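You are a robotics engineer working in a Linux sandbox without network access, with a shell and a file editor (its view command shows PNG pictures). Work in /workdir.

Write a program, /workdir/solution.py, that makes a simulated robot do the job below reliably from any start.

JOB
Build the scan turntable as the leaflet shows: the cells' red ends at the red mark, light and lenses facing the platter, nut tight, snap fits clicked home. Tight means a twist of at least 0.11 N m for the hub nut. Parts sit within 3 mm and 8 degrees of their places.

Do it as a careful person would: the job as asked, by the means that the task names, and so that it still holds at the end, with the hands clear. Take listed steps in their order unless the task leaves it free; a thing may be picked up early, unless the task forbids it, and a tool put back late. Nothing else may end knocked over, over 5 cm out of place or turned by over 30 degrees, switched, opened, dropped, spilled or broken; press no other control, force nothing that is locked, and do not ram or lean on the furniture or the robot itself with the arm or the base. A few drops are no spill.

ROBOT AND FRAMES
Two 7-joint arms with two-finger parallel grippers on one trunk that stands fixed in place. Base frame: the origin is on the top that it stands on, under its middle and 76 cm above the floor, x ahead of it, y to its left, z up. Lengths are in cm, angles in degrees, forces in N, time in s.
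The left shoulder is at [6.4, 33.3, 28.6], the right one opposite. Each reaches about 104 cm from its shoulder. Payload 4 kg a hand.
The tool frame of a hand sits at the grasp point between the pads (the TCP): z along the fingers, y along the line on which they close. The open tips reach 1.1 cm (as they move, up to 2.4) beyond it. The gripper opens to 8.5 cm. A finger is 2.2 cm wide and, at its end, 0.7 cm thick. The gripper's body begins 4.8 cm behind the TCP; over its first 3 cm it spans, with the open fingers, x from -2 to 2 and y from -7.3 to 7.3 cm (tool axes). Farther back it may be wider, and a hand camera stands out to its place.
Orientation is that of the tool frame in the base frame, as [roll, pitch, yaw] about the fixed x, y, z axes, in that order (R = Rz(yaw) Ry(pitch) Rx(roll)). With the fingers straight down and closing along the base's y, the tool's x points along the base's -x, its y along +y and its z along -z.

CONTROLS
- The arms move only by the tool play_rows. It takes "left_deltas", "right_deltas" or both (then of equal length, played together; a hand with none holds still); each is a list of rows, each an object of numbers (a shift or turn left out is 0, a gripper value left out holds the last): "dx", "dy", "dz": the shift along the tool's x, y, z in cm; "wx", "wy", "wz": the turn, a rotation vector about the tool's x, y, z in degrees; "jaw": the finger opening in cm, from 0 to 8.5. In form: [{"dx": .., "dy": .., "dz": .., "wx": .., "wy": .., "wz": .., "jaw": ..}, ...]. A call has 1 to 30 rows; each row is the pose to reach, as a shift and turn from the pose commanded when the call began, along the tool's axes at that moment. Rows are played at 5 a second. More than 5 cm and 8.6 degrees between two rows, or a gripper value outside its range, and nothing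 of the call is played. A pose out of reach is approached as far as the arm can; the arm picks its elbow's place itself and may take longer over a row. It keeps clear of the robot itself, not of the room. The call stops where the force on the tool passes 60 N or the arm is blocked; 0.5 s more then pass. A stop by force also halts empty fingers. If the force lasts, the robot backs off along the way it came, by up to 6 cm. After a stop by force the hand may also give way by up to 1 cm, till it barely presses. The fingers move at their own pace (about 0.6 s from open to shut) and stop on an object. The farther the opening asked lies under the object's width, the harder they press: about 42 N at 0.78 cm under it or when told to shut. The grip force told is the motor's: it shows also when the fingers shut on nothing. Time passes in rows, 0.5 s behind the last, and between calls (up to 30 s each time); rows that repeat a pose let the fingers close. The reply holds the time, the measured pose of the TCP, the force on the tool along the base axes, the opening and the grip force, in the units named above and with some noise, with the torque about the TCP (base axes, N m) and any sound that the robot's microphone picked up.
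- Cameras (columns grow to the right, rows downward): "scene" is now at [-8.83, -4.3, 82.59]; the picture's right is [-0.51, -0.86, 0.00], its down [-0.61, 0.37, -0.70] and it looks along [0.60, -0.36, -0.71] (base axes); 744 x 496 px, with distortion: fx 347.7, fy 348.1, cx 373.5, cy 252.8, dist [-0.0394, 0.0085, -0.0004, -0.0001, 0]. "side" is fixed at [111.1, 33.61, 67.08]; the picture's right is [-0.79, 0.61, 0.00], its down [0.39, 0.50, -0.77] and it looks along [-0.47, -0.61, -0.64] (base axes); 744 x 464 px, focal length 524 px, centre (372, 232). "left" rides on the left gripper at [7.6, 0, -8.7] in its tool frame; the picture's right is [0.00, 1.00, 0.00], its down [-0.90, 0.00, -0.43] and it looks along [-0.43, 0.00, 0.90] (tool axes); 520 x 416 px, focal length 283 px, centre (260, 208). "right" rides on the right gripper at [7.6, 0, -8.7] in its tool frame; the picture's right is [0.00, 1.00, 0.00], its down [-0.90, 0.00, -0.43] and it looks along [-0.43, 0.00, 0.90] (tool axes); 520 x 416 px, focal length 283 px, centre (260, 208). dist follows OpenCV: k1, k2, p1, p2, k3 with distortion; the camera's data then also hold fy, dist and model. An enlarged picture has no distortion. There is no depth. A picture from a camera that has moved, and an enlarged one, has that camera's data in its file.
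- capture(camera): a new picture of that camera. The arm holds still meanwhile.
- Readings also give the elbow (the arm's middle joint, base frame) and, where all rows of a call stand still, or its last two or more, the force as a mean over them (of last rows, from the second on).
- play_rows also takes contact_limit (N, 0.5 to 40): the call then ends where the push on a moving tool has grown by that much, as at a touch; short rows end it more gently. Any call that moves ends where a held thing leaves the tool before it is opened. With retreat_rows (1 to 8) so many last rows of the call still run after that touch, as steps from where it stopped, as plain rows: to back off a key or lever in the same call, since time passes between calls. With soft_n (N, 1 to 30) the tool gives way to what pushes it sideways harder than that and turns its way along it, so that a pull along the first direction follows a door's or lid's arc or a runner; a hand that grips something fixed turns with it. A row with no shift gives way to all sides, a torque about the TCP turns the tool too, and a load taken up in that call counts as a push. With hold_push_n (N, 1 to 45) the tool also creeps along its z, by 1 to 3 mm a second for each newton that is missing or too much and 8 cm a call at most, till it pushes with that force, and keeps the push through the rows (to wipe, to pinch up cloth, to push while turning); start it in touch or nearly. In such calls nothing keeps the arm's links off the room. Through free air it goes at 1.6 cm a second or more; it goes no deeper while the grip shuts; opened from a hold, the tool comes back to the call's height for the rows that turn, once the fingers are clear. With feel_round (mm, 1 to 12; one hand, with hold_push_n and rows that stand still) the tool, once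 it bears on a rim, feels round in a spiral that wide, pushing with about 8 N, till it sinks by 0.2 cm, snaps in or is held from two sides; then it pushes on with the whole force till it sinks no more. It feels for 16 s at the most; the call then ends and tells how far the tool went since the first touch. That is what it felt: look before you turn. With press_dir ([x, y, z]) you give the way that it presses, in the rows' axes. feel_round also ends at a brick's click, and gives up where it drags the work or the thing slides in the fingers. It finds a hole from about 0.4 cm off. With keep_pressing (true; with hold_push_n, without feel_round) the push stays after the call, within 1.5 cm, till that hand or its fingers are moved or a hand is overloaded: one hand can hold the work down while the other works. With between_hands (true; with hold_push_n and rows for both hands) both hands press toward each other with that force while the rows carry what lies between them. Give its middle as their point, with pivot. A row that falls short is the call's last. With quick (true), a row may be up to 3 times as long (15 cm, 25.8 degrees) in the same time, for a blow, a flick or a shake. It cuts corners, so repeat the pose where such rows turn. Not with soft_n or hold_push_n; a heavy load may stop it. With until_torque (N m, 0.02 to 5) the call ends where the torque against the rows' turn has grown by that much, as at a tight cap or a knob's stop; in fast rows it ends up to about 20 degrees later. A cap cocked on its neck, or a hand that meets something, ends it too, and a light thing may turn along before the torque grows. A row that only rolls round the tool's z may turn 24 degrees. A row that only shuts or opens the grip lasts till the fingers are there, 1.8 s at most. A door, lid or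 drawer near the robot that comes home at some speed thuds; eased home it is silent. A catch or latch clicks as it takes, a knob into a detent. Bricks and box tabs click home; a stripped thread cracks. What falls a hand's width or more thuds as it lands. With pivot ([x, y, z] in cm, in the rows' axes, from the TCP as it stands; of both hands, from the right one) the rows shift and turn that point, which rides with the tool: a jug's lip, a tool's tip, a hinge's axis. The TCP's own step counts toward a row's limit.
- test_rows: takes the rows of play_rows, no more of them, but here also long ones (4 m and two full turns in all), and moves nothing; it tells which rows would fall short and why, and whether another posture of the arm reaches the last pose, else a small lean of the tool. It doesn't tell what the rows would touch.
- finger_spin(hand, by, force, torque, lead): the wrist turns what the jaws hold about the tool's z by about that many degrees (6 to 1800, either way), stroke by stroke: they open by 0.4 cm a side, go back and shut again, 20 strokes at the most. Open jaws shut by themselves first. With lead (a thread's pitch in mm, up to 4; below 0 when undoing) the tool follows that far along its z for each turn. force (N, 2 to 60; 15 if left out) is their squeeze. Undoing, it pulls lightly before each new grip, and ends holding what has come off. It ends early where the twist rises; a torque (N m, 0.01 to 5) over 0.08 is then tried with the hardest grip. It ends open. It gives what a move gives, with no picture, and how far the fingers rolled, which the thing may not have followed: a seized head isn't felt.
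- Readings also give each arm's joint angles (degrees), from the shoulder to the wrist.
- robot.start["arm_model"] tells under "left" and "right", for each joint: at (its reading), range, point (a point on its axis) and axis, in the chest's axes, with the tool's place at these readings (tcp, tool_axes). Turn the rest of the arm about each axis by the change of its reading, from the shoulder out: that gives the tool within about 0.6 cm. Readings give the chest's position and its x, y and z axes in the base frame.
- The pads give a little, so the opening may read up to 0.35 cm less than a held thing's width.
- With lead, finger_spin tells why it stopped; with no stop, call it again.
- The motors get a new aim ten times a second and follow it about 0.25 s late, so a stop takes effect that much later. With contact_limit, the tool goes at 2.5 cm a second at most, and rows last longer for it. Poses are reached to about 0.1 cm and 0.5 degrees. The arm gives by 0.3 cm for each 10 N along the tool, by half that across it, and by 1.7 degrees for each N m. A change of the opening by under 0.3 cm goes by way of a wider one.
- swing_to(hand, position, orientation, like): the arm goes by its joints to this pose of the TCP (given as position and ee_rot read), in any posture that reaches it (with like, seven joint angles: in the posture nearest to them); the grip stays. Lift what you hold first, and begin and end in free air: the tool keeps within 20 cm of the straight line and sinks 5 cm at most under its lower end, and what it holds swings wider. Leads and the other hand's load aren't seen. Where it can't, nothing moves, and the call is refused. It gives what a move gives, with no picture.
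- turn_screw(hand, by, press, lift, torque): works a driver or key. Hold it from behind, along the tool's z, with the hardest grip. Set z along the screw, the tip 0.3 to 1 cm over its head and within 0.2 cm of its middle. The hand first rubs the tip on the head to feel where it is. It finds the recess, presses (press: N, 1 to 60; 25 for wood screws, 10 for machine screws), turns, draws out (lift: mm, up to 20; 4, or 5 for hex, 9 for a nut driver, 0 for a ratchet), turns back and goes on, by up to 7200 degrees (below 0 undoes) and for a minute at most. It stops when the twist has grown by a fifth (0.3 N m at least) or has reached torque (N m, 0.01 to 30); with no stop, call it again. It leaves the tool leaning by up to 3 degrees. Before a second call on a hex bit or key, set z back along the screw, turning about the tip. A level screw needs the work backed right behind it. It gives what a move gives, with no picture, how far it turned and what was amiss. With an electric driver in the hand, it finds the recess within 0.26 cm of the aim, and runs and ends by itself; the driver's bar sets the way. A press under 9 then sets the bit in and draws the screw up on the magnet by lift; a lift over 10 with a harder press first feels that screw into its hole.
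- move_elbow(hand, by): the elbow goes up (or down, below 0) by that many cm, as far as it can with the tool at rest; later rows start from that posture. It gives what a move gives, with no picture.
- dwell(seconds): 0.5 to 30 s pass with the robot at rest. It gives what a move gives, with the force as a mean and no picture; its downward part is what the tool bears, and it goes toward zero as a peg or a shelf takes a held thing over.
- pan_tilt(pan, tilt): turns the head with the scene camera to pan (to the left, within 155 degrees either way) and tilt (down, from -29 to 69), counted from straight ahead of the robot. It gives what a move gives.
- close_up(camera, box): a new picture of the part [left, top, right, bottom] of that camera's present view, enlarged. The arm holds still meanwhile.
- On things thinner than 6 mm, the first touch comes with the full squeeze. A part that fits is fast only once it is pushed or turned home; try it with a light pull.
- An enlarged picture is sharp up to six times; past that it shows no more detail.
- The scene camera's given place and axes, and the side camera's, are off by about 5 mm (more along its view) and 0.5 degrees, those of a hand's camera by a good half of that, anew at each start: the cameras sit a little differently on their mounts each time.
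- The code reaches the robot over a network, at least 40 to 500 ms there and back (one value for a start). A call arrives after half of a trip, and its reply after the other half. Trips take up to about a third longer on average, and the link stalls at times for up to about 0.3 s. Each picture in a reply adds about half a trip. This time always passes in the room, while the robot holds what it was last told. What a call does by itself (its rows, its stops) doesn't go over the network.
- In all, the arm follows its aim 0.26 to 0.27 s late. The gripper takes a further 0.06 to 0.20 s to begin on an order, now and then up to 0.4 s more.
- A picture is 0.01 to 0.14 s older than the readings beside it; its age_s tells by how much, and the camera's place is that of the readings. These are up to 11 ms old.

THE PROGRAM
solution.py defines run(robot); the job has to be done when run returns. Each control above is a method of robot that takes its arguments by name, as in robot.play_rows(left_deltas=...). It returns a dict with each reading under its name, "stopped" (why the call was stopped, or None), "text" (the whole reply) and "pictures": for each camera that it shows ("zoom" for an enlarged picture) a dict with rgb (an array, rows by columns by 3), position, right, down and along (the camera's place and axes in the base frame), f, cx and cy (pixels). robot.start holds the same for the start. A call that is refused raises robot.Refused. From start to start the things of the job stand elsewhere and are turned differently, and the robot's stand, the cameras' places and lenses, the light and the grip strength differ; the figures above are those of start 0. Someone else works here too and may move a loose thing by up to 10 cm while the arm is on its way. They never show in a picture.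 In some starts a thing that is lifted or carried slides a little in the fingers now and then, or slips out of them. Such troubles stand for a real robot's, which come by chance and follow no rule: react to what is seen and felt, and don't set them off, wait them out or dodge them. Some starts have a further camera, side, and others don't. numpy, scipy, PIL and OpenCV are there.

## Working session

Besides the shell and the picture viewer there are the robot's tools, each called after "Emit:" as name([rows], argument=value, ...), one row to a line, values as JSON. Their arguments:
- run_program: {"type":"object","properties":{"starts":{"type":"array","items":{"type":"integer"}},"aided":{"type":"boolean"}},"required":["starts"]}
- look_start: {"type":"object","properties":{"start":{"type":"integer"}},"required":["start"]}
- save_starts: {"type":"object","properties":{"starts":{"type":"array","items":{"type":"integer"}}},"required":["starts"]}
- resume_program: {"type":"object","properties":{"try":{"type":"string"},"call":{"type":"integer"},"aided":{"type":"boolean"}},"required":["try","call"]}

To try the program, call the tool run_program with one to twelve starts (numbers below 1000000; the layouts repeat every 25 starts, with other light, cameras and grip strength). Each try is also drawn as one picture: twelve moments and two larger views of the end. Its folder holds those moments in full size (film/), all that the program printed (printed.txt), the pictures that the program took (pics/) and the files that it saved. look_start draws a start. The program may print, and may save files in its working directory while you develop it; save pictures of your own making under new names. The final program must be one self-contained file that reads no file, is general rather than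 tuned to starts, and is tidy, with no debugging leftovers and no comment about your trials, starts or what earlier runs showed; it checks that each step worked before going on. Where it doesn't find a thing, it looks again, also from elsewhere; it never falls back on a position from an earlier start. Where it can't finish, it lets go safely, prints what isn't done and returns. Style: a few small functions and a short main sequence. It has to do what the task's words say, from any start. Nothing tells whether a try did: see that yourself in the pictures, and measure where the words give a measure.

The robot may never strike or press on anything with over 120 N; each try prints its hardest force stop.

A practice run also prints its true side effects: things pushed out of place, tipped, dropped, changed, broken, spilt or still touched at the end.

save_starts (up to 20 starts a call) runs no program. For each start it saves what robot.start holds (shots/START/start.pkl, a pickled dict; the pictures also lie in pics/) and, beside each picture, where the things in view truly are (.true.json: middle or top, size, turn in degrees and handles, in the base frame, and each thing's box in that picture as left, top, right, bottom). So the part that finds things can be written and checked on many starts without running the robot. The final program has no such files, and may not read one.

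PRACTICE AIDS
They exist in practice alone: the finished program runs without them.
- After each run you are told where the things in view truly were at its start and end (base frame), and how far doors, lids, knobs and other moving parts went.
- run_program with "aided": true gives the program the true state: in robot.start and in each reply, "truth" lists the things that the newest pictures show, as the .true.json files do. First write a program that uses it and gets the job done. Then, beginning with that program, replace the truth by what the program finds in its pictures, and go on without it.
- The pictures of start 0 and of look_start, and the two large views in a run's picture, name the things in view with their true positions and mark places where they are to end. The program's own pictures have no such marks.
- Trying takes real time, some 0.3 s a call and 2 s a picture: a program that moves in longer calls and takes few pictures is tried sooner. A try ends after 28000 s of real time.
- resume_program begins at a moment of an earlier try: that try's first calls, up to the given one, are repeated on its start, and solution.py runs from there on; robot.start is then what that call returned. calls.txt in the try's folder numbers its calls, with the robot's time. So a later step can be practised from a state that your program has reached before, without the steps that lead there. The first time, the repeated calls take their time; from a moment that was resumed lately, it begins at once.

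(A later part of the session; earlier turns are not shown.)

```bash
cd /workdir && cat src/a_geometry.py src/b_kit.py
```

```text
"""Builds the scan turntable from its loose parts, in the leaflet's order.

The hand camera finds the base and the parts by matching edge models of them. Each part is
looked at closely, gripped, seen again in the fingers, felt into its seat and checked there.
Lengths are in cm, angles in degrees, forces in N; a pose is a 4 x 4 matrix.
"""
import contextlib
import functools
import itertools
import re
from dataclasses import dataclass, replace

import cv2
import numpy as np
from numpy.lib.stride_tricks import sliding_window_view
from scipy import ndimage
from scipy.spatial.transform import Rotation


class Setback(Exception):
    """A step did not work out; it may be tried anew."""


# ---------------------------------------------------------------- poses

UP = np.array([0.0, 0.0, 1.0])
DOWN = np.diag([-1.0, 1.0, -1.0, 1.0])


def norm(v):
    return np.linalg.norm(v, axis=-1)


def unit(v):
    return np.asarray(v, float) / np.maximum(norm(v), 1e-12)[..., None]


def angle(a, b):
    return np.degrees(np.arccos(np.clip((unit(a) * unit(b)).sum(-1), -1, 1)))


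def pose(place=(0, 0, 0), turn=(0, 0, 0)):
    T = np.eye(4)
    T[:3, :3] = cv2.Rodrigues(np.radians(np.array(turn, float)))[0]
    T[:3, 3] = place
    return T


def shift(x=0, y=0, z=0):
    return pose((x, y, z))


def spin(degrees):
    return pose(turn=(0, 0, degrees))


def pitch(degrees):
    return pose(turn=(0, degrees, 0))


def placed(T, place):
    """The pose T, turned as it is, at another place."""
    return pose(np.asarray(place) - T[:3, 3]) @ T


def inv(T):
    return np.linalg.inv(T)


def apply(T, points):
    return np.asarray(points, float) @ T[:3, :3].T + T[:3, 3]


def rotvec(T):
    return Rotation.from_matrix(T[:3, :3]).as_rotvec(degrees=True)


def tilts(tools):
    return angle(tools[..., :3, 2], -UP)


def swing(a, b):
    """The rotation vector that takes direction a to direction b the shortest way."""
    return unit(np.cross(a, b)) * angle(a, b)


def between(A, B, share):
    step = inv(A) @ B
    return A @ pose(step[:3, 3] * share, rotvec(step) * share)


def straight(A, B, step):
    """Poses along the line from A to B, a row apart."""
    way = inv(A) @ B
    count = int(np.ceil(max(norm(way[:3, 3]) / step, norm(rotvec(way)) / 8, 1e-6)))
    return [between(A, B, (i + 1) / count) for i in range(count)]


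# ---------------------------------------------------------------- shapes

class Solid:
    """A convex body between two outlines of equally many corners."""

    def __init__(self, lower, upper, colour, smooth=False):
        self.lower, self.upper = np.array(lower, float), np.array(upper, float)
        self.colour, self.smooth = colour, smooth

    def moved(self, T):
        return Solid(apply(T, self.lower), apply(T, self.upper), self.colour, self.smooth)

    def planes(self):
        """Outward normals and offsets of the sides, the bottom and the top."""
        low, up = self.lower, self.upper
        axis = unit(np.cross(low[1] - low[0], low[2] - low[1]))
        normals = np.vstack([unit(np.cross(np.roll(low, -1, 0) - low, up - low)), -axis, axis])
        return normals, (normals * np.vstack([low, low[0], up[0]])).sum(1)

    def edges(self):
        """Both ends of each edge, the normals beside it, and whether it shows as outline only."""
        low, up, count = self.lower, self.upper, len(self.lower)
        normals = self.planes()[0]
        side, (bottom, top) = normals[:count], normals[count:, None].repeat(count, 1)
        sharp = np.zeros(count, bool)
        if norm(up[0] - low[0]) < 2 * PAINT:
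            return [(up, np.roll(up, -1, 0), top, top, sharp)]
        return [(up, np.roll(up, -1, 0), top, side, sharp),
                (low, np.roll(low, -1, 0), bottom, side, sharp),
                (low, up, np.roll(side, 1, 0), side, sharp | self.smooth)]

    def surface(self, gap):
        """Points spread evenly over the faces."""
        low, up = self.lower, self.upper
        low2, up2 = np.roll(low, -1, 0), np.roll(up, -1, 0)
        a, b, c = (np.vstack(x) for x in zip((low, low2, up), (up2, up, low2),
                                             (0 * low + low.mean(0), low, low2),
                                             (0 * up + up.mean(0), up, up2)))
        area = np.cumsum(norm(np.cross(b - a, c - a)) / 2) / gap ** 2
        k = np.arange(0.5, max(area[-1], 1))
        face = np.minimum(np.searchsorted(area, k), len(a) - 1)
        u, v = np.sqrt(k * 0.7548777 % 1)[:, None], (k * 0.5698403 % 1)[:, None]
        return a[face] + u * ((b - a)[face] + v * (c - b)[face])


PAINT = 0.01


def span(extent):
    return (-extent / 2, extent / 2) if np.isscalar(extent) else extent


def rectangle(x, y, z):
    (x0, x1), (y0, y1) = span(x), span(y)
    return [(x0, y0, z), (x1, y0, z), (x1, y1, z), (x0, y1, z)]


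def box(x, y, z, colour):
    return Solid(rectangle(x, y, z[0]), rectangle(x, y, z[1]), colour)


def cylinder(diameter, z, colour, top=None, at=(0, 0), corners=24):
    a = np.arange(corners) * 2 * np.pi / corners
    low, up = (np.c_[at[0] + d / 2 * np.cos(a), at[1] + d / 2 * np.sin(a), np.full(corners, h)]
               for d, h in zip((diameter, top or diameter), z))
    return Solid(low, up, colour, smooth=True)


def painted(z):
    """The height span of a mark, or a hole's mouth, on a face at height z."""
    return z, z + PAINT


def walls(x, y, z, thick, colour):
    (x0, x1), (y0, y1) = span(x), span(y)
    return [box((x0, x0 + thick), y, z, colour), box((x1 - thick, x1), y, z, colour),
            box(x, (y0, y0 + thick), z, colour), box(x, (y1 - thick, y1), z, colour)]


def moved(solids, T):
    return [solid.moved(T) for solid in solids]


class Model:
    """A thing made of solids, as points along its edges and on its faces."""

    def __init__(self, solids, gap=0.2):
        self.solids = solids
        edges = [edge for solid in solids for edge in solid.edges()]
        a, b, left, right, smooth = (np.concatenate(x) for x in zip(*edges))
        count = np.maximum(1, np.round(norm(b - a) / gap)).astype(int)
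        edge = np.repeat(np.arange(len(a)), count)
        share = np.concatenate([(np.arange(n) + 0.5) / n for n in count])
        self.points, self.along = a[edge] + (b - a)[edge] * share[:, None], unit(b - a)[edge]
        self.length = (norm(b - a) / count)[edge]
        self.left, self.right, self.smooth = left[edge], right[edge], smooth[edge]
        faces = [solid.surface(1.5 * gap) for solid in solids]
        self.surface = np.vstack(faces)
        self.palette, colours = np.unique([solid.colour for solid in solids], return_inverse=True)
        self.colours = np.repeat(colours, [len(face) for face in faces])
        self.corners = np.vstack([ring for solid in solids for ring in (solid.lower, solid.upper)])
        self.first_corner = np.cumsum([0] + [2 * len(solid.lower) for solid in solids[:-1]])
        self.cloud = np.vstack([self.points, self.surface])
        normals, offsets = zip(*(solid.planes() for solid in solids))
        self.normals, self.offsets = np.vstack(normals), np.concatenate(offsets)
        self.first = np.cumsum([0] + [len(o) for o in offsets[:-1]])
        self.middle = (self.cloud.min(0) + self.cloud.max(0)) / 2
        self.radius = norm(self.cloud - self.middle).max()

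    def holds(self, points, margin=0):
        """Which points lie in a solid."""
        outside = np.maximum.reduceat(points @ self.normals.T - self.offsets, self.first, 1)
        return (outside < margin).any(1)

    def hides(self, points, eye):
        """Which points lie in or behind a solid, seen from the eye."""
        start = self.normals @ eye - self.offsets + 0.004
        slope = (points - eye) @ self.normals.T
        cross = -start / np.where(abs(slope) < 1e-9, 1e-9, slope)
        enter = np.maximum.reduceat(np.where(slope < 0, cross, -np.inf), self.first, 1)
        leave = np.minimum.reduceat(np.where(slope >= 0, cross, np.inf), self.first, 1)
        return ((enter < leave) & (enter < 1) & (leave > 0)).any(1)

    def edges_seen(self, eye, most):
        left, right = (((eye - self.points) * n).sum(1) > 0 for n in (self.left, self.right))
        i = np.flatnonzero(np.where(self.smooth, left ^ right, left | right))
        i = i[::1 + len(i) // (2 * most)]
        return i[~self.hides(self.points[i], eye)]

    def surface_seen(self, eye, most):
        i = np.arange(0, len(self.surface), 1 + len(self.surface) // (2 * most))
        return i[~self.hides(self.surface[i], eye)]
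# ---------------------------------------------------------------- the kit

MAT_TOP = 0.9
ROUND = 48
LYING = (pitch(90),)
TUMBLED = (pitch(90), pitch(-90), pose(turn=(90, 0, 0)), pose(turn=(-90, 0, 0)))


@dataclass
class Hold:
    """Where the pads may take a part: how wide it is there, the point that they must cover,
    how far beyond it they reach at least and at best, and the axis along which they close."""
    width: float
    point: tuple
    depth: tuple
    axis: str = 'y'


@dataclass(eq=False)
class Kind:
    """A kind of part. Its frame lies under its middle, with z along its axis."""
    name: str
    model: Model
    colour: str
    folds: int                  # in so many turns about z it is the same
    holds: tuple = ()
    entry: float = 0            # so far over its seat it meets the build
    snap: float = 0             # the push that clicks it home
    short: float = 0            # it is let go so far over its seat, and pressed from above
    tops: tuple = ()            # where, from its seat, shut fingers may press on it
    rests: tuple = (np.eye(4),)  # the ways it is likely to lie, the right one first


@dataclass(eq=False)
class Thing:
    kind: Kind
    pose: np.ndarray
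    score: float = 0            # how well it was seen; 0 while its place is not known

    @property
    def middle(self):
        return apply(self.pose, self.kind.model.middle)

    @property
    def cloud(self):
        return apply(self.pose, self.kind.model.cloud)

    def turned(self, turn):
        """The pose that it would have after that turn about its middle."""
        return pose(self.middle, turn) @ pose(-self.middle) @ self.pose


def fork(gap, width, floor, height):
    return [box(0.6, (-width / 2, -gap / 2), (0, height), 'black'),
            box(0.6, (gap / 2, width / 2), (0, height), 'black'),
            box(0.6, width, (0, floor), 'black')]


def base_solids():
    solids = [box((-18, 12), 13.9, (-1.2, 0), 'pale'),
              cylinder(2, (0, 1.33), 'metal'), cylinder(1, (1.33, 4.6), 'metal'),
              cylinder(0.58, (4.6, 5.9), 'metal', corners=12),
              *walls((-17.47, -11.04), 13.02, (0, 2.2), 0.3, 'grey'),
              *walls((-9.66, -5.83), 5.13, (0, 0.5), 0.3, 'black'),
              *walls((8.07, 10.97), 2.9, (0, 2.35), 0.42, 'black')]
    for turn, radius in itertools.product((0, 120, 240), (3.83, 5.8)):
        solids += moved(fork(0.7, 1.27, 0.93, 1.8), spin(turn) @ shift(radius))
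    for x in (-16.06, -12.45):
        solids += [cylinder(1, (0, 0.38), 'black', at=(x, -3.61), corners=12),
                   cylinder(0.39, (0.38, 1.3), 'metal', at=(x, -3.61), corners=8)]
        for y in (0.8, 4.01):
            solids += moved(fork(1.5, 2.08, 0.25, 1.1), shift(x, y))
    return solids


def mouth(diameter):
    """The mouth of a bore in a part's foot."""
    return cylinder(diameter, painted(0), 'hole').moved(pitch(180))


def lathed(colour, *profile):
    """A round body through these diameters and heights, bored for a shaft."""
    return [mouth(0.66), *(cylinder(lower, (bottom, top), colour, top=upper)
                           for (lower, bottom), (upper, top) in itertools.pairwise(profile)
                           if top > bottom)]


def shaft(bottom, top):
    return [cylinder(0.62, (bottom, top - 0.2), 'metal', corners=12),
            cylinder(0.62, (top - 0.2, top), 'metal', top=0.33, corners=12)]


def stud(x, z):
    return [box((x - 0.49, x + 0.49), 0.98, (z, z + 0.65), 'metal'),
            Solid(rectangle((x - 0.49, x + 0.49), 0.98, z + 0.65),
                  rectangle((x - 0.35, x + 0.35), 0.7, z + 0.92), 'metal')]


def arrow(z):
    return [(-2.07, 0, z), (-0.58, -1.08, z), (-0.58, 1.08, z)]


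PILLAR = Kind('arm', Model([cylinder(11, (0, 36), 'pale', corners=12)], 5), 'pale', ROUND)
BASE = Kind('base', Model(base_solids(), 0.4), 'pale', 1)
CARD = Kind(
    'control card',
    Model([box(5, 4, (0, 0.16), 'green'), box(1.52, 1.52, (0.16, 1.44), 'metal'),
           cylinder(0.9, (1.44, 2.18), 'metal'), *shaft(2.18, 3.28),
           *(cylinder(0.56, painted(0.16), 'hole', at=(x, 0)) for x in (-1.8, 1.8))]),
    'green', 2, [Hold(1.6, (0, 0, 1), (0, 0.55), axis) for axis in 'xy'], entry=0.9)
CELL = Kind(
    'cell',
    Model([cylinder(1.38, (-2.45, 1.37), 'green'), cylinder(1.38, (1.37, 2.38), 'red'),
           cylinder(0.5, (2.38, 2.5), 'hole')]),
    'green', ROUND, [*(Hold(1.38, (0, 0, z), (0.22, 0.45)) for z in (0, -1.4, 1.4)),
                     Hold(4.95, (0, 0, 0), (0.22, 0.45), 'z')],
    entry=0.9, snap=12, tops=[(0, 0, 0.69)], rests=LYING)
COVER = Kind(
    'cover',
    Model([box(5.7, 12.3, (0, 0.62), 'blue'), box(6.35, 12.95, (0.62, 0.87), 'blue'),
           box(1.15, (0.05, 4.35), (0.87, 2.45), 'blue'),
           cylinder(1.26, painted(0.87), 'hole', at=(0, -3.6))], 0.3),
    'blue', 1, [Hold(1.24, (0, 1, 1.7), (0, 0.65), 'x')],
    entry=2.0, snap=10, tops=[(0, 1.2, 2.45)])
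KNOB = Kind(
    'knob', Model(lathed('yellow', (2.2, 0), (2.2, 1.28), (2.16, 1.66), (1.88, 1.82)), 0.15),
    'yellow', ROUND, [Hold(2.2, (0, 0, 0.95), (0, 0.6))],
    entry=1.0, snap=5, short=0.4, tops=[(0, 0, 1.8)], rests=(np.eye(4), *LYING))
MOTOR = Kind(
    'motor',
    Model([box(3.1, 4.22, (0, 1.8), 'grey'), cylinder(1.15, (1.8, 1.93), 'metal'),
           *shaft(1.93, 3)]),
    'grey', 2, [Hold(4.4, (0, 0, 1.25), (0, 0.5)),
                *(Hold(3.2, (0, y, 1.25), (0, 0.5), 'x') for y in (0, -1, 1))],
    entry=0.6, snap=8, tops=[(0, 0, 3), (0, 2.55, 1.8), (0, -2.55, 1.8)])
WHEEL = Kind(
    'drive wheel', Model(lathed('red', (2.4, 0), (2.4, 1.34), (1.77, 1.71)), 0.15),
    'red', ROUND, [Hold(2.4, (0, 0, 0.85), (0, 0.6))],
    entry=1.1, snap=5, short=0.4, tops=[(0, 0, 1.71)], rests=(np.eye(4), *LYING))
BUSH = Kind(
    'bush',
    Model([cylinder(2.6, (0, 1), 'yellow'), cylinder(1.12, painted(1), 'hole'), mouth(1.12)], 0.15),
    'yellow', ROUND, [Hold(2.6, (0, 0, 0.6), (0, 0.4))], entry=4.6)
ROLLER = Kind(
    'roller',
    Model([cylinder(2.17, (-0.6, 0.6), 'pale'), cylinder(0.6, (-1.35, 1.35), 'metal')], 0.15),
    'pale', ROUND, [Hold(2.17, (0, 0, 0), (0.25, 0.5)), Hold(2.7, (0, 0, 0), (0.3, 0.7), 'z')],
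    entry=1.7, rests=LYING)
PLATTER = Kind(
    'platter',
    Model([cylinder(12.95, (0, 0.62), 'black', corners=48), cylinder(5, (0.62, 1.43), 'black'),
           cylinder(3.9, (1.43, 2.22), 'black'), cylinder(1.13, painted(2.22), 'hole')], 0.3),
    'black', ROUND, [Hold(5, (0, 0, 1.05), (0, 0.3)), Hold(3.9, (0, 0, 1.85), (0, 0.3))],
    entry=3.6)
NUT = Kind(
    'nut',
    Model(lathed('grey', (1.33, 0), (1.33, 0.42), (2.36, 0.42), (2.36, 1.4), (2.35, 1.76),
                 (2.07, 1.94)), 0.15),
    'grey', ROUND, [Hold(2.36, (0, 0, 1.1), (0, 0.55))], entry=0.7, rests=(np.eye(4), *LYING))
STAGE = Kind(
    'stage', Model([cylinder(5, (0, 3.35), 'grey', corners=36), mouth(4.1)]),
    'grey', ROUND, [Hold(5, (0, 0, 2.4), (0, 1.1))], entry=2.8, snap=8, tops=[(0, 0, 3.35)])
MAST = Kind(
    'mast',
    Model([box(1.98, 1.98, (0, 12.5), 'metal'), box((-3.55, -0.99), 1.41, (7.58, 8.23), 'metal'),
           *stud(0, 12.5), *stud(-2.4, 8.23)], 0.25),
    'metal', 1, [Hold(1.98, (0, 0, z), (0, 1), axis)
                 for z, axis in ((11, 'y'), (11, 'x'), (8.5, 'y'), (6, 'y'), (5.5, 'x'))],
    entry=2.4, snap=10, tops=[(0, 0, 13.42)], rests=(np.eye(4), *TUMBLED))
LIGHT = Kind(
    'light',
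    Model([box(1.78, 4.8, (0, 2), 'black'), box((-0.85, -0.3), 4.25, painted(2), 'pale'),
           box((-0.98, -0.89), 4.25, (0.22, 1.78), 'grey')], 0.15),
    'black', 1, [Hold(4.8, (0, 0, 1.2), (0, 0.8)),
                 *(Hold(1.87, (-0.05, y, 1.2), (0, 0.8), 'x') for y in (0, -1.4, 1.4))],
    entry=1.0, snap=8, tops=[(0, 0, 2)])
HEAD = Kind(
    'camera head',
    Model([box(2.4, 5.38, (0, 1.02), 'blue'), Solid(arrow(3.48), arrow(3.48 + PAINT), 'pale'),
           Solid(rectangle(2.4, 5.38, 1.02), rectangle((-2.61, 1.18), 5.38, 3.48), 'blue')]),
    'blue', 1, [Hold(5.38, (-0.2, 0, 2.4), (0, 1.2)),
                *(Hold(3.8, (-0.71, y, 3), (0, 0.7), 'x') for y in (0, -1.4, 1.4))],
    entry=1.0, snap=8, tops=[(0, 0, 3.48)])

# The leaflet's steps: each part, what it goes on, and its seat in the frame of that.
STEPS = [(CARD, BASE, shift(-14.25, -3.61, 0.4)),
         *((CELL, BASE, shift(-14.24, y, 1.05) @ pitch(90)) for y in (0.8, 4.01)),
         (COVER, BASE, shift(-14.24, 0, 1.6)),
         (KNOB, CARD, shift(z=2.2)),
         (MOTOR, BASE, shift(-7.75)),
         (WHEEL, MOTOR, shift(z=1.93)),
         (BUSH, BASE, shift(z=1.33)),
         *((ROLLER, BASE, spin(turn) @ shift(4.81, 0, 1.2) @ pitch(90)) for turn in (0, 120, 240)),
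         (PLATTER, BASE, shift(z=2.33)),
         (NUT, BASE, shift(z=5.2)),
         (STAGE, BASE, shift(z=3.78)),
         (MAST, BASE, shift(9.48)),
         (LIGHT, MAST, shift(-2.52, 0, 8.23)),
         (HEAD, MAST, shift(z=12.5))]
```

```bash
cd /workdir && cat src/g_job.py
```

```text
# ---------------------------------------------------------------- the job

TALLEST_PART = 15
TILES = [(x, -11) for x in range(-45, 46, 18)] + [(x, 11) for x in range(45, -46, -18)]
MORE_TILES = [(way * x, y) for way, y in ((1, -20), (-1, 0), (1, 20)) for x in range(-54, 55, 18)]
PROBES = [(0.07 * k ** 0.5 * np.cos(2.4 * k), 0.07 * k ** 0.5 * np.sin(2.4 * k)) for k in range(18)]
NUT_TORQUE = 0.16
MOST_EFFORT = 14
HUNCH = 0.01                    # the score of a part whose place is only roughly known


@dataclass(eq=False)
class Part(Thing):
    """A part of the kit, and how the work on it stands."""
    support: Kind = BASE
    seat: np.ndarray = None
    tight: bool = False
    missed: tuple = ()          # the poses of the tool that failed to take it
    presses: int = 0
    effort: int = 0


class Job:
    """The state of the work: the base, and the parts that are loose or fitted."""

    def __init__(self, robot):
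        self.arms = [Arm(robot, side) for side in ('left', 'right')]
        self.arm = self.base = self.bench = None
        self.parts = [Part(kind, np.eye(4), 0, support, seat) for kind, support, seat in STEPS]
        self.fitted = {}        # for each fitted part, its pose in the frame of the base
        self.held = None        # the pose, in the tool's frame, of the part in the fingers

    @property
    def undone(self):
        return [part for part in self.parts if part not in self.fitted]

    @property
    def loose(self):
        return [part for part in self.undone if part.score]

    def others(self, part=None):
        """The base with what is fitted to it, and the loose parts; all without that part."""
        base = self.assembly(without=part) if part in self.fitted else self.base
        return [base, *(other for other in self.loose if other is not part)]

    def terrain(self, without=None):
        return self.bench.terrain(self.others(without))

    def assembly(self, without=None):
        """The base, as one thing with the parts that are fitted to it."""
        solids = [solid for part, T in self.fitted.items() if part is not without
                  for solid in moved(part.kind.model.solids, T)]
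        return Thing(replace(BASE, model=Model(BASE.model.solids + solids, 0.4)), self.base.pose, 1)

    def seat_of(self, part):
        bearers = (T for other, T in self.fitted.items() if other.kind is part.support)
        return self.base.pose @ next(bearers, np.eye(4)) @ part.seat

    # -- looking

    def look(self, terrain, point, radius, *outlook, **wishes):
        self.arm.travel(plan_look(self.arm, terrain, point, *outlook, **wishes), terrain)
        return self.arm.picture(point, radius)

    def overview(self, things, points, tilt=0):
        """Views from high up of those of the points that the camera can be brought over."""
        views, terrain = [], self.bench.terrain(things, TALLEST_PART + 5)
        for point in points:
            with contextlib.suppress(Setback):
                views.append(self.look(terrain, point, 16, 40, tilt, turn_step=90))
        return views

    def tiles(self, places):
        return apply(self.bench.frame, [(x, y, 1) for x, y in places])

    def find_base(self):
        """Looks out with both hands; the arm that is nearer to the base will do the work."""
        views = []
        for heading in (0, 30, -30):
            for arm in sorted(self.arms, key=lambda arm: -abs(arm.pose[1, 3])):
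                arm.line(shift(z=max(0, 38 - arm.pose[2, 3])) @ arm.aim, 4, jaw=WIDE_OPEN)
                arm.swing_to(arm.pose_of((38, heading, 44, 0, -12, 180)))
                views.append(arm.picture())
            if base := spot_base(views[-2:], BASE):
                break
        else:
            raise Setback('the base was not found')
        self.base = base
        self.arm, idle = sorted(self.arms, key=lambda arm: norm(arm.shoulder - self.base.middle))
        idle.line(idle.pose_of((26, 0, 44, 0, 0, 180)), 4)
        return [view for view in views if view.camera is self.arm.camera]

    def map_bench(self, views):
        self.arm.camera.cast = colour_cast(views, self.base)
        self.bench = Bench(self.base, views,
                           [Thing(PILLAR, pose(arm.shoulder * [1, 1, 0])) for arm in self.arms])

    def survey(self):
        """Finds the base, sets the camera right on it, and finds the parts round it."""
        lookouts = self.find_base()
        self.map_bench(lookouts)
        tiles = self.overview([], self.tiles(TILES))
        self.calibrate(tiles)
        self.map_bench(lookouts + tiles)
        identify(tiles, self.bench, self.parts, self.base)
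        self.bench.clutter[:] = False
        self.bench.note(lookouts + tiles, self.others())

    def calibrate(self, tiles):
        """Fits the base's pose and the camera's mount to views of the base from all sides."""
        views, terrain = [], self.bench.terrain([], TALLEST_PART)
        for x, roll in zip((6, -13, -4, 6, -13, -4), range(-135, 136, 54)):
            point = apply(self.base.pose, (x, 0, 1))
            with contextlib.suppress(Setback):
                views.append(self.look(terrain, point, 10, 31, 30, views, roll=roll))
        views += list(itertools.compress(tiles, shares(tiles, self.base, []) > 0.25))
        for _ in range(2):
            self.base = fit(views, self.base, WIDE_FIT, [], FLAT, camera=self.arm.camera)
        if self.base.score < 0.45:
            raise Setback('the base does not look as it should')

    def follow_base(self, views, reaches=CLOSE_FIT, guess=None):
        """Corrects the pose of the base, which may have been shifted; tells whether it was seen."""
        guess = guess or self.base
        views = list(itertools.compress(views, shares(views, guess, self.loose) > 0.2))
        if views and (seen := fit(views, guess, reaches, self.loose, FLAT)).score > 0.42:
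            self.base = seen
            for part, T in self.fitted.items():
                part.pose = seen.pose @ T
            return True
        return False

    def seek_base(self):
        """Looks for the base anew, round about where it was."""
        views = self.overview(self.others(), apply(self.base.pose, [(-8, 0, 1), (2, 0, 1)]))
        if not self.follow_base(views, WIDE_FIT):
            self.follow_base(views, WIDE_FIT, spot_base(views, self.base.kind))

    def inspect(self, part):
        """Sees a part closely from two sides, and corrects its pose if it is there."""
        kind, views, wide, terrain = part.kind, [], [], self.terrain()
        for _ in range(2):
            views.append(self.look(terrain, part.middle, kind.model.radius + 3,
                                   17 + 1.5 * kind.model.radius, 28, views))
            wide.append(self.arm.picture())
        if screened(part, [self.base], -UP) and not self.follow_base(wide):
            self.seek_base()
        top = max(self.terrain(part).height(part.middle), 1)
        best = recognise(views, self.bench, part, self.others(part), top)
        if best.score < 0.4:
            return None
        part.pose, part.score = best.pose, best.score
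        self.bench.note(wide, self.others())
        return views

    def doubt_neighbours(self, part):
        """Looks again at the parts beside one, and forgets those that are not there."""
        for other in self.others(part)[1:]:
            if norm(other.middle - part.middle) < 10 and not self.inspect(other):
                other.score = 0

    def single_out(self, part, guesses):
        """Inspects the places where a part may be; returns the views of the most convincing one."""
        best, best_views = Thing(part.kind, part.pose), None
        for guess in guesses:
            if best.score < 0.55:
                part.pose, part.score = guess.pose, HUNCH
                if (views := self.inspect(part)) and part.score > best.score:
                    best, best_views = Thing(part.kind, part.pose, part.score), views
        part.pose, part.score = best.pose, best.score
        return best_views

    def locate(self, part):
        """Close views of a part: where it was last seen, or else wherever it is to be found."""
        if part.score > HUNCH and (views := self.inspect(part)):
            return views
        near = [part.middle * [1, 1, 0] + UP] * bool(part.score)
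        for points, tilt in ((near, 0), (near, 30),
                             (self.tiles(TILES), 0), (self.tiles(MORE_TILES), 20)):
            wide = self.overview(self.others(part), points, tilt)
            guesses = whereabouts(wide, self.bench, part.kind, self.others(part))
            if views := self.single_out(part, guesses):
                return views
        part.effort += MOST_EFFORT / 3
        raise Setback('it is nowhere to be seen')

    def review(self, part):
        """After a mishap: finds the base and the part anew, and puts in doubt the parts that
        merely lie in their seats and could have been knocked out."""
        self.seek_base()
        self.locate(part)
        for other in [other for other in self.fitted if other.kind in (CARD, ROLLER)]:
            if not screened(other, self.others(other), UP):
                del self.fitted[other]
                self.base = self.assembly()

    # -- handling

    def pick(self, part, plan, views):
        """Takes a part; returns it as the camera sees it in the fingers."""
        arm, grip = self.arm, plan.grip
        goal = plan.start @ grip.tool
        arm.travel(goal @ shift(z=-standoff(part, grip)), self.terrain(), jaw=grip.opening)
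        above = arm.picture(part.middle, part.kind.model.radius + 0.8)
        seen = fit(views + [above], part, CLOSE_FIT[-4:], self.others(part), (1, 1, 0.01, 1, 1, 1))
        if agreement(above, seen, self.others(part)) < 0.33 * part.score:
            raise Setback('it is no longer where it was')
        self.grasp(part, grip, pose((seen.middle - part.middle) * [1, 1, 0]) @ goal)
        part.tight, part.presses = False, 0
        return self.in_hand(part, self.held, [0], (0.06, 0.06, 0.06, 1, 1, 1))

    def grasp(self, part, grip, goal):
        """Lowers the open fingers round a part, and shuts them."""
        arm, back = self.arm, shift(z=-standoff(part, grip))
        arm.settle(goal @ back @ shift(z=0.5))
        blocked = arm.line(goal, 0.4, contact_limit=4) and norm((arm.pose - goal)[:3, 3]) > 0.25
        if not blocked:
            arm.jaws(0)
        if blocked or abs(arm.opening + 0.1 - grip.hold.width) > 0.45:
            part.missed += (goal,)
            part.score = part.score if arm.opening > 0.3 else HUNCH
            self.release(part, grip)
            raise Setback('the fingers did not get hold of it')
        self.held = pose((inv(arm.pose) @ goal)[:3, 3] * [1, 0, 1]) @ inv(grip.tool)

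    def in_hand(self, part, held, slides, leeway):
        """The held part in the tool's frame, as it is seen; it may have slid down by so much."""
        arm = self.arm
        part.pose, pads = arm.pose @ held, apply(arm.pose, (0, 0, 2))
        view = arm.picture(part.middle, part.kind.model.radius + 0.8)
        fits = [fit([view], Thing(part.kind, shift(z=-slide) @ part.pose), CLOSE_FIT[3:],
                    leeway=leeway, pivot=pads) for slide in slides]
        seen = max(fits, key=lambda thing: thing.score - 0.1 * norm(thing.middle - part.middle))
        return Thing(part.kind, inv(arm.pose) @ seen.pose, seen.score)

    def carry(self, part, plan, before, height):
        """Brings the held part over its goal, well clear of that height, and allows for a slide."""
        arm, height = self.arm, height + 1.1 + 0.15 * part.kind.model.radius
        part.pose = arm.pose @ self.held
        arm.travel(shift(z=height) @ plan.goal @ inv(self.held), self.terrain(part), load=part)
        after = self.in_hand(part, before.pose, np.arange(0, 1.1, 0.15),
                             (0.003, 0.003, 0.2, 0.3, 0.3, 0.3))
        distance, turn = misfit(after, before.pose)
        if (distance > 0.12 or turn > 2) and after.score > 0.7 * before.score:
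            self.held = after.pose @ inv(before.pose) @ self.held

    def insert(self, part, seat):
        """Feels the held part into its seat, trying round about if it does not go in at once."""
        arm, kind = self.arm, part.kind
        home, rim = shift(z=kind.short) @ seat @ inv(self.held), kind.entry - kind.short
        over, clicks = rim + 0.5, arm.clicks + 1
        for tries, (x, y) in enumerate(PROBES):
            arm.settle(shift(x, y, over + 0.3) @ home)
            over = self.sink(home, gently=kind.short > 0)
            if kind.snap and not kind.short and (over < rim - 0.25 or tries > 7):
                over = self.click(kind, clicks) - home[2, 3]
            if arm.clicks >= clicks or over < min(rim / 2, 0.5):
                return
        raise Setback('it does not go into its seat')

    def sink(self, home, gently):
        """Lowers the tool while the part gives way; returns how far it stays over its home."""
        arm, before = self.arm, np.inf
        while 0.2 < (over := arm.pose[2, 3] - home[2, 3]) < before - 0.15:
            before = over
            touched = arm.line(shift(z=-over - 0.05) @ arm.aim, 0.15, contact_limit=3)
            if touched and gently:
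                arm.play([pose(0.025 * arm.force * [1, 1, 0]) @ arm.aim])
            elif touched and arm.pose[2, 3] - home[2, 3] > 0.2:
                before = arm.pose[2, 3] - home[2, 3]
                arm.push(4)
        return over

    def click(self, kind, clicks):
        """Pushes, and once more harder, until there are so many clicks; returns the height."""
        for force in (kind.snap, 1.4 * kind.snap):
            if self.arm.clicks < clicks:
                self.arm.push(force)
        return self.arm.pose[2, 3]

    def lay_down(self, goal):
        self.arm.line(shift(z=-0.5) @ goal @ inv(self.held), 0.15, contact_limit=2.5)

    def release(self, part, grip):
        arm, opening = self.arm, grip.opening
        if self.held is not None:
            part.pose, self.held, opening = arm.pose @ self.held, None, grip.hold.width + 0.6
        arm.jaws(opening)
        arm.line(arm.aim @ shift(z=-standoff(part, grip)), 1)

    def move(self, part, seat, views):
        """Puts a part in its seat or, if no grip allows that, to a place from which one will."""
        arm, kind, terrain = self.arm, part.kind, self.terrain(part)
        starts, goals = likenesses(kind, part.pose), likenesses(kind, seat)
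        direct = plan_move(arm, terrain, part, starts, goals, steepest=31)
        plan = direct or plan_respite(arm, terrain, part)
        if not plan:
            part.missed = ()
            self.doubt_neighbours(part)
            raise Setback('there is no way to take hold of it')
        was_seated, before = part.presses > 0, self.pick(part, plan, views)
        try:
            self.carry(part, plan, before, kind.entry if direct else 0)
            if was_seated:
                arm.clicks = 0
            self.insert(part, plan.goal) if direct else self.lay_down(plan.goal)
        except Setback:
            self.recover(part, plan)
            raise
        finally:
            self.release(part, plan.grip)

    def recover(self, part, plan):
        """After a mishap with a part in hand: sets it down safely, unless it has fallen."""
        arm, score, part.score = self.arm, part.score, HUNCH
        arm.play([arm.aim] * 2)
        if abs(arm.opening - plan.grip.hold.width) < 0.5:
            arm.line(shift(z=part.kind.entry + 1) @ arm.aim, 0.5)
            part.pose, terrain = arm.pose @ self.held, self.terrain(part)
            goal = plan_lay_down(arm, terrain, part, plan)
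            arm.travel(shift(z=1.5) @ goal @ inv(self.held), terrain, load=part)
            self.lay_down(goal)
            part.score = score

    def press(self, part):
        """Presses a part home from above with shut fingers, if they can get at it."""
        arm, clicks = self.arm, self.arm.clicks + 1
        tops = apply(placed(self.base.pose, part.pose[:3, 3]), part.kind.tops)
        goal = plan_touch(arm, self.terrain(part), tops, 0, 0, (0, 15, -15))
        if goal is not None:
            arm.travel(shift(z=3) @ goal, self.terrain(), jaw=0)
            arm.settle(shift(z=0.6) @ goal)
            arm.line(shift(z=-0.6) @ goal, 0.15, contact_limit=2)
            self.click(part.kind, clicks)
            arm.line(shift(z=3) @ goal, 1)

    def clicked(self, part):
        """Whether every snap fit, this part's included, is known by its sound to be home."""
        return self.arm.clicks >= bool(part.kind.snap)

    def secure(self, part):
        """Presses on a part and, while a click is missing, on the snap fits nearest to it."""
        part.presses += 1
        fits = [other for other in (part, *self.fitted) if other.kind.snap]
        for other in sorted(fits, key=lambda other: norm(other.middle - part.middle))[:4]:
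            self.press(other)
            if self.clicked(part):
                break

    def tighten(self, nut, seat):
        """Spins the nut down its thread until it bears the torque."""
        arm, hold = self.arm, NUT.holds[0]
        point = np.r_[seat[:2, 3], nut.pose[2, 3] + hold.point[2] - hold.depth[1]]
        goal = plan_touch(arm, self.terrain(nut), [point], hold.width, hold.width + 1.3)
        if goal is None:
            raise Setback('there is no room for the hand')
        arm.travel(shift(z=3) @ goal, self.terrain(), jaw=hold.width + 1.3)
        arm.settle(shift(z=1.8) @ goal)
        arm.line(goal, 0.4, contact_limit=4)
        arm.settle(goal)
        for _ in range(5):
            reply = arm.act('finger_spin', by=1080, force=20, torque=NUT_TORQUE, lead=1)
            nut.tight = 'torque asked' in (reply['stopped'] or '')
            if reply['stopped']:
                break
        arm.jaws(hold.width + 1.3)
        arm.line(shift(z=3) @ arm.aim, 1)

    # -- the order of the work

    def advance(self, part):
        """Sees where a part is, and does the next thing that it needs or counts it as fitted."""
        views, kind = self.locate(part), part.kind
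        seat, clicked = self.seat_of(part), self.clicked(part)
        over = height_over(part, seat, 15 if part.tight or kind.snap and clicked else 8)
        if over > (0.7 if kind.snap else 0.3) or kind.snap and part.presses > 1 and not clicked:
            self.move(part, seat, views)
        elif kind is NUT and not (part.tight and over < -0.35):
            self.tighten(part, seat)
        elif not clicked or over > 0.3 and part.presses < 2:
            self.secure(part)
        else:
            self.fitted[part] = inv(self.base.pose) @ part.pose
            self.base, self.arm.clicks, part.effort = self.assembly(), 0, 0

    def build(self):
        """Works on the first part that is not fitted, until there is none."""
        while self.undone:
            part = self.undone[0]
            part.effort += 1
            if part.effort > MOST_EFFORT:
                raise Setback(f'the {part.kind.name} could not be fitted')
            try:
                self.advance(part)
            except Setback as setback:
                print(f'{part.kind.name}: {setback}')
                with contextlib.suppress(Setback):
                    self.review(part)

    def clear_hands(self):
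        if self.arm:
            with contextlib.suppress(Setback):
                self.arm.line(shift(z=max(0, 28 - self.arm.pose[2, 3])) @ self.arm.aim, 3)


def height_over(part, seat, skew):
    """How far a part is over its seat; infinite if it is beside it, or askew by over so much."""
    step = part.middle - apply(seat, part.kind.model.middle)
    there = norm(step[:2]) < 0.45 and misfit(part, seat)[1] < skew
    return step[2] if there and step[2] > -0.9 else np.inf


def run(robot):
    job = Job(robot)
    try:
        job.survey()
        job.build()
        print('The turntable is built.')
    except Setback as setback:
        print(f'Stopped, as {setback}.')
        print('Not fitted:', ', '.join(part.kind.name for part in job.undone))
    job.clear_hands()
```

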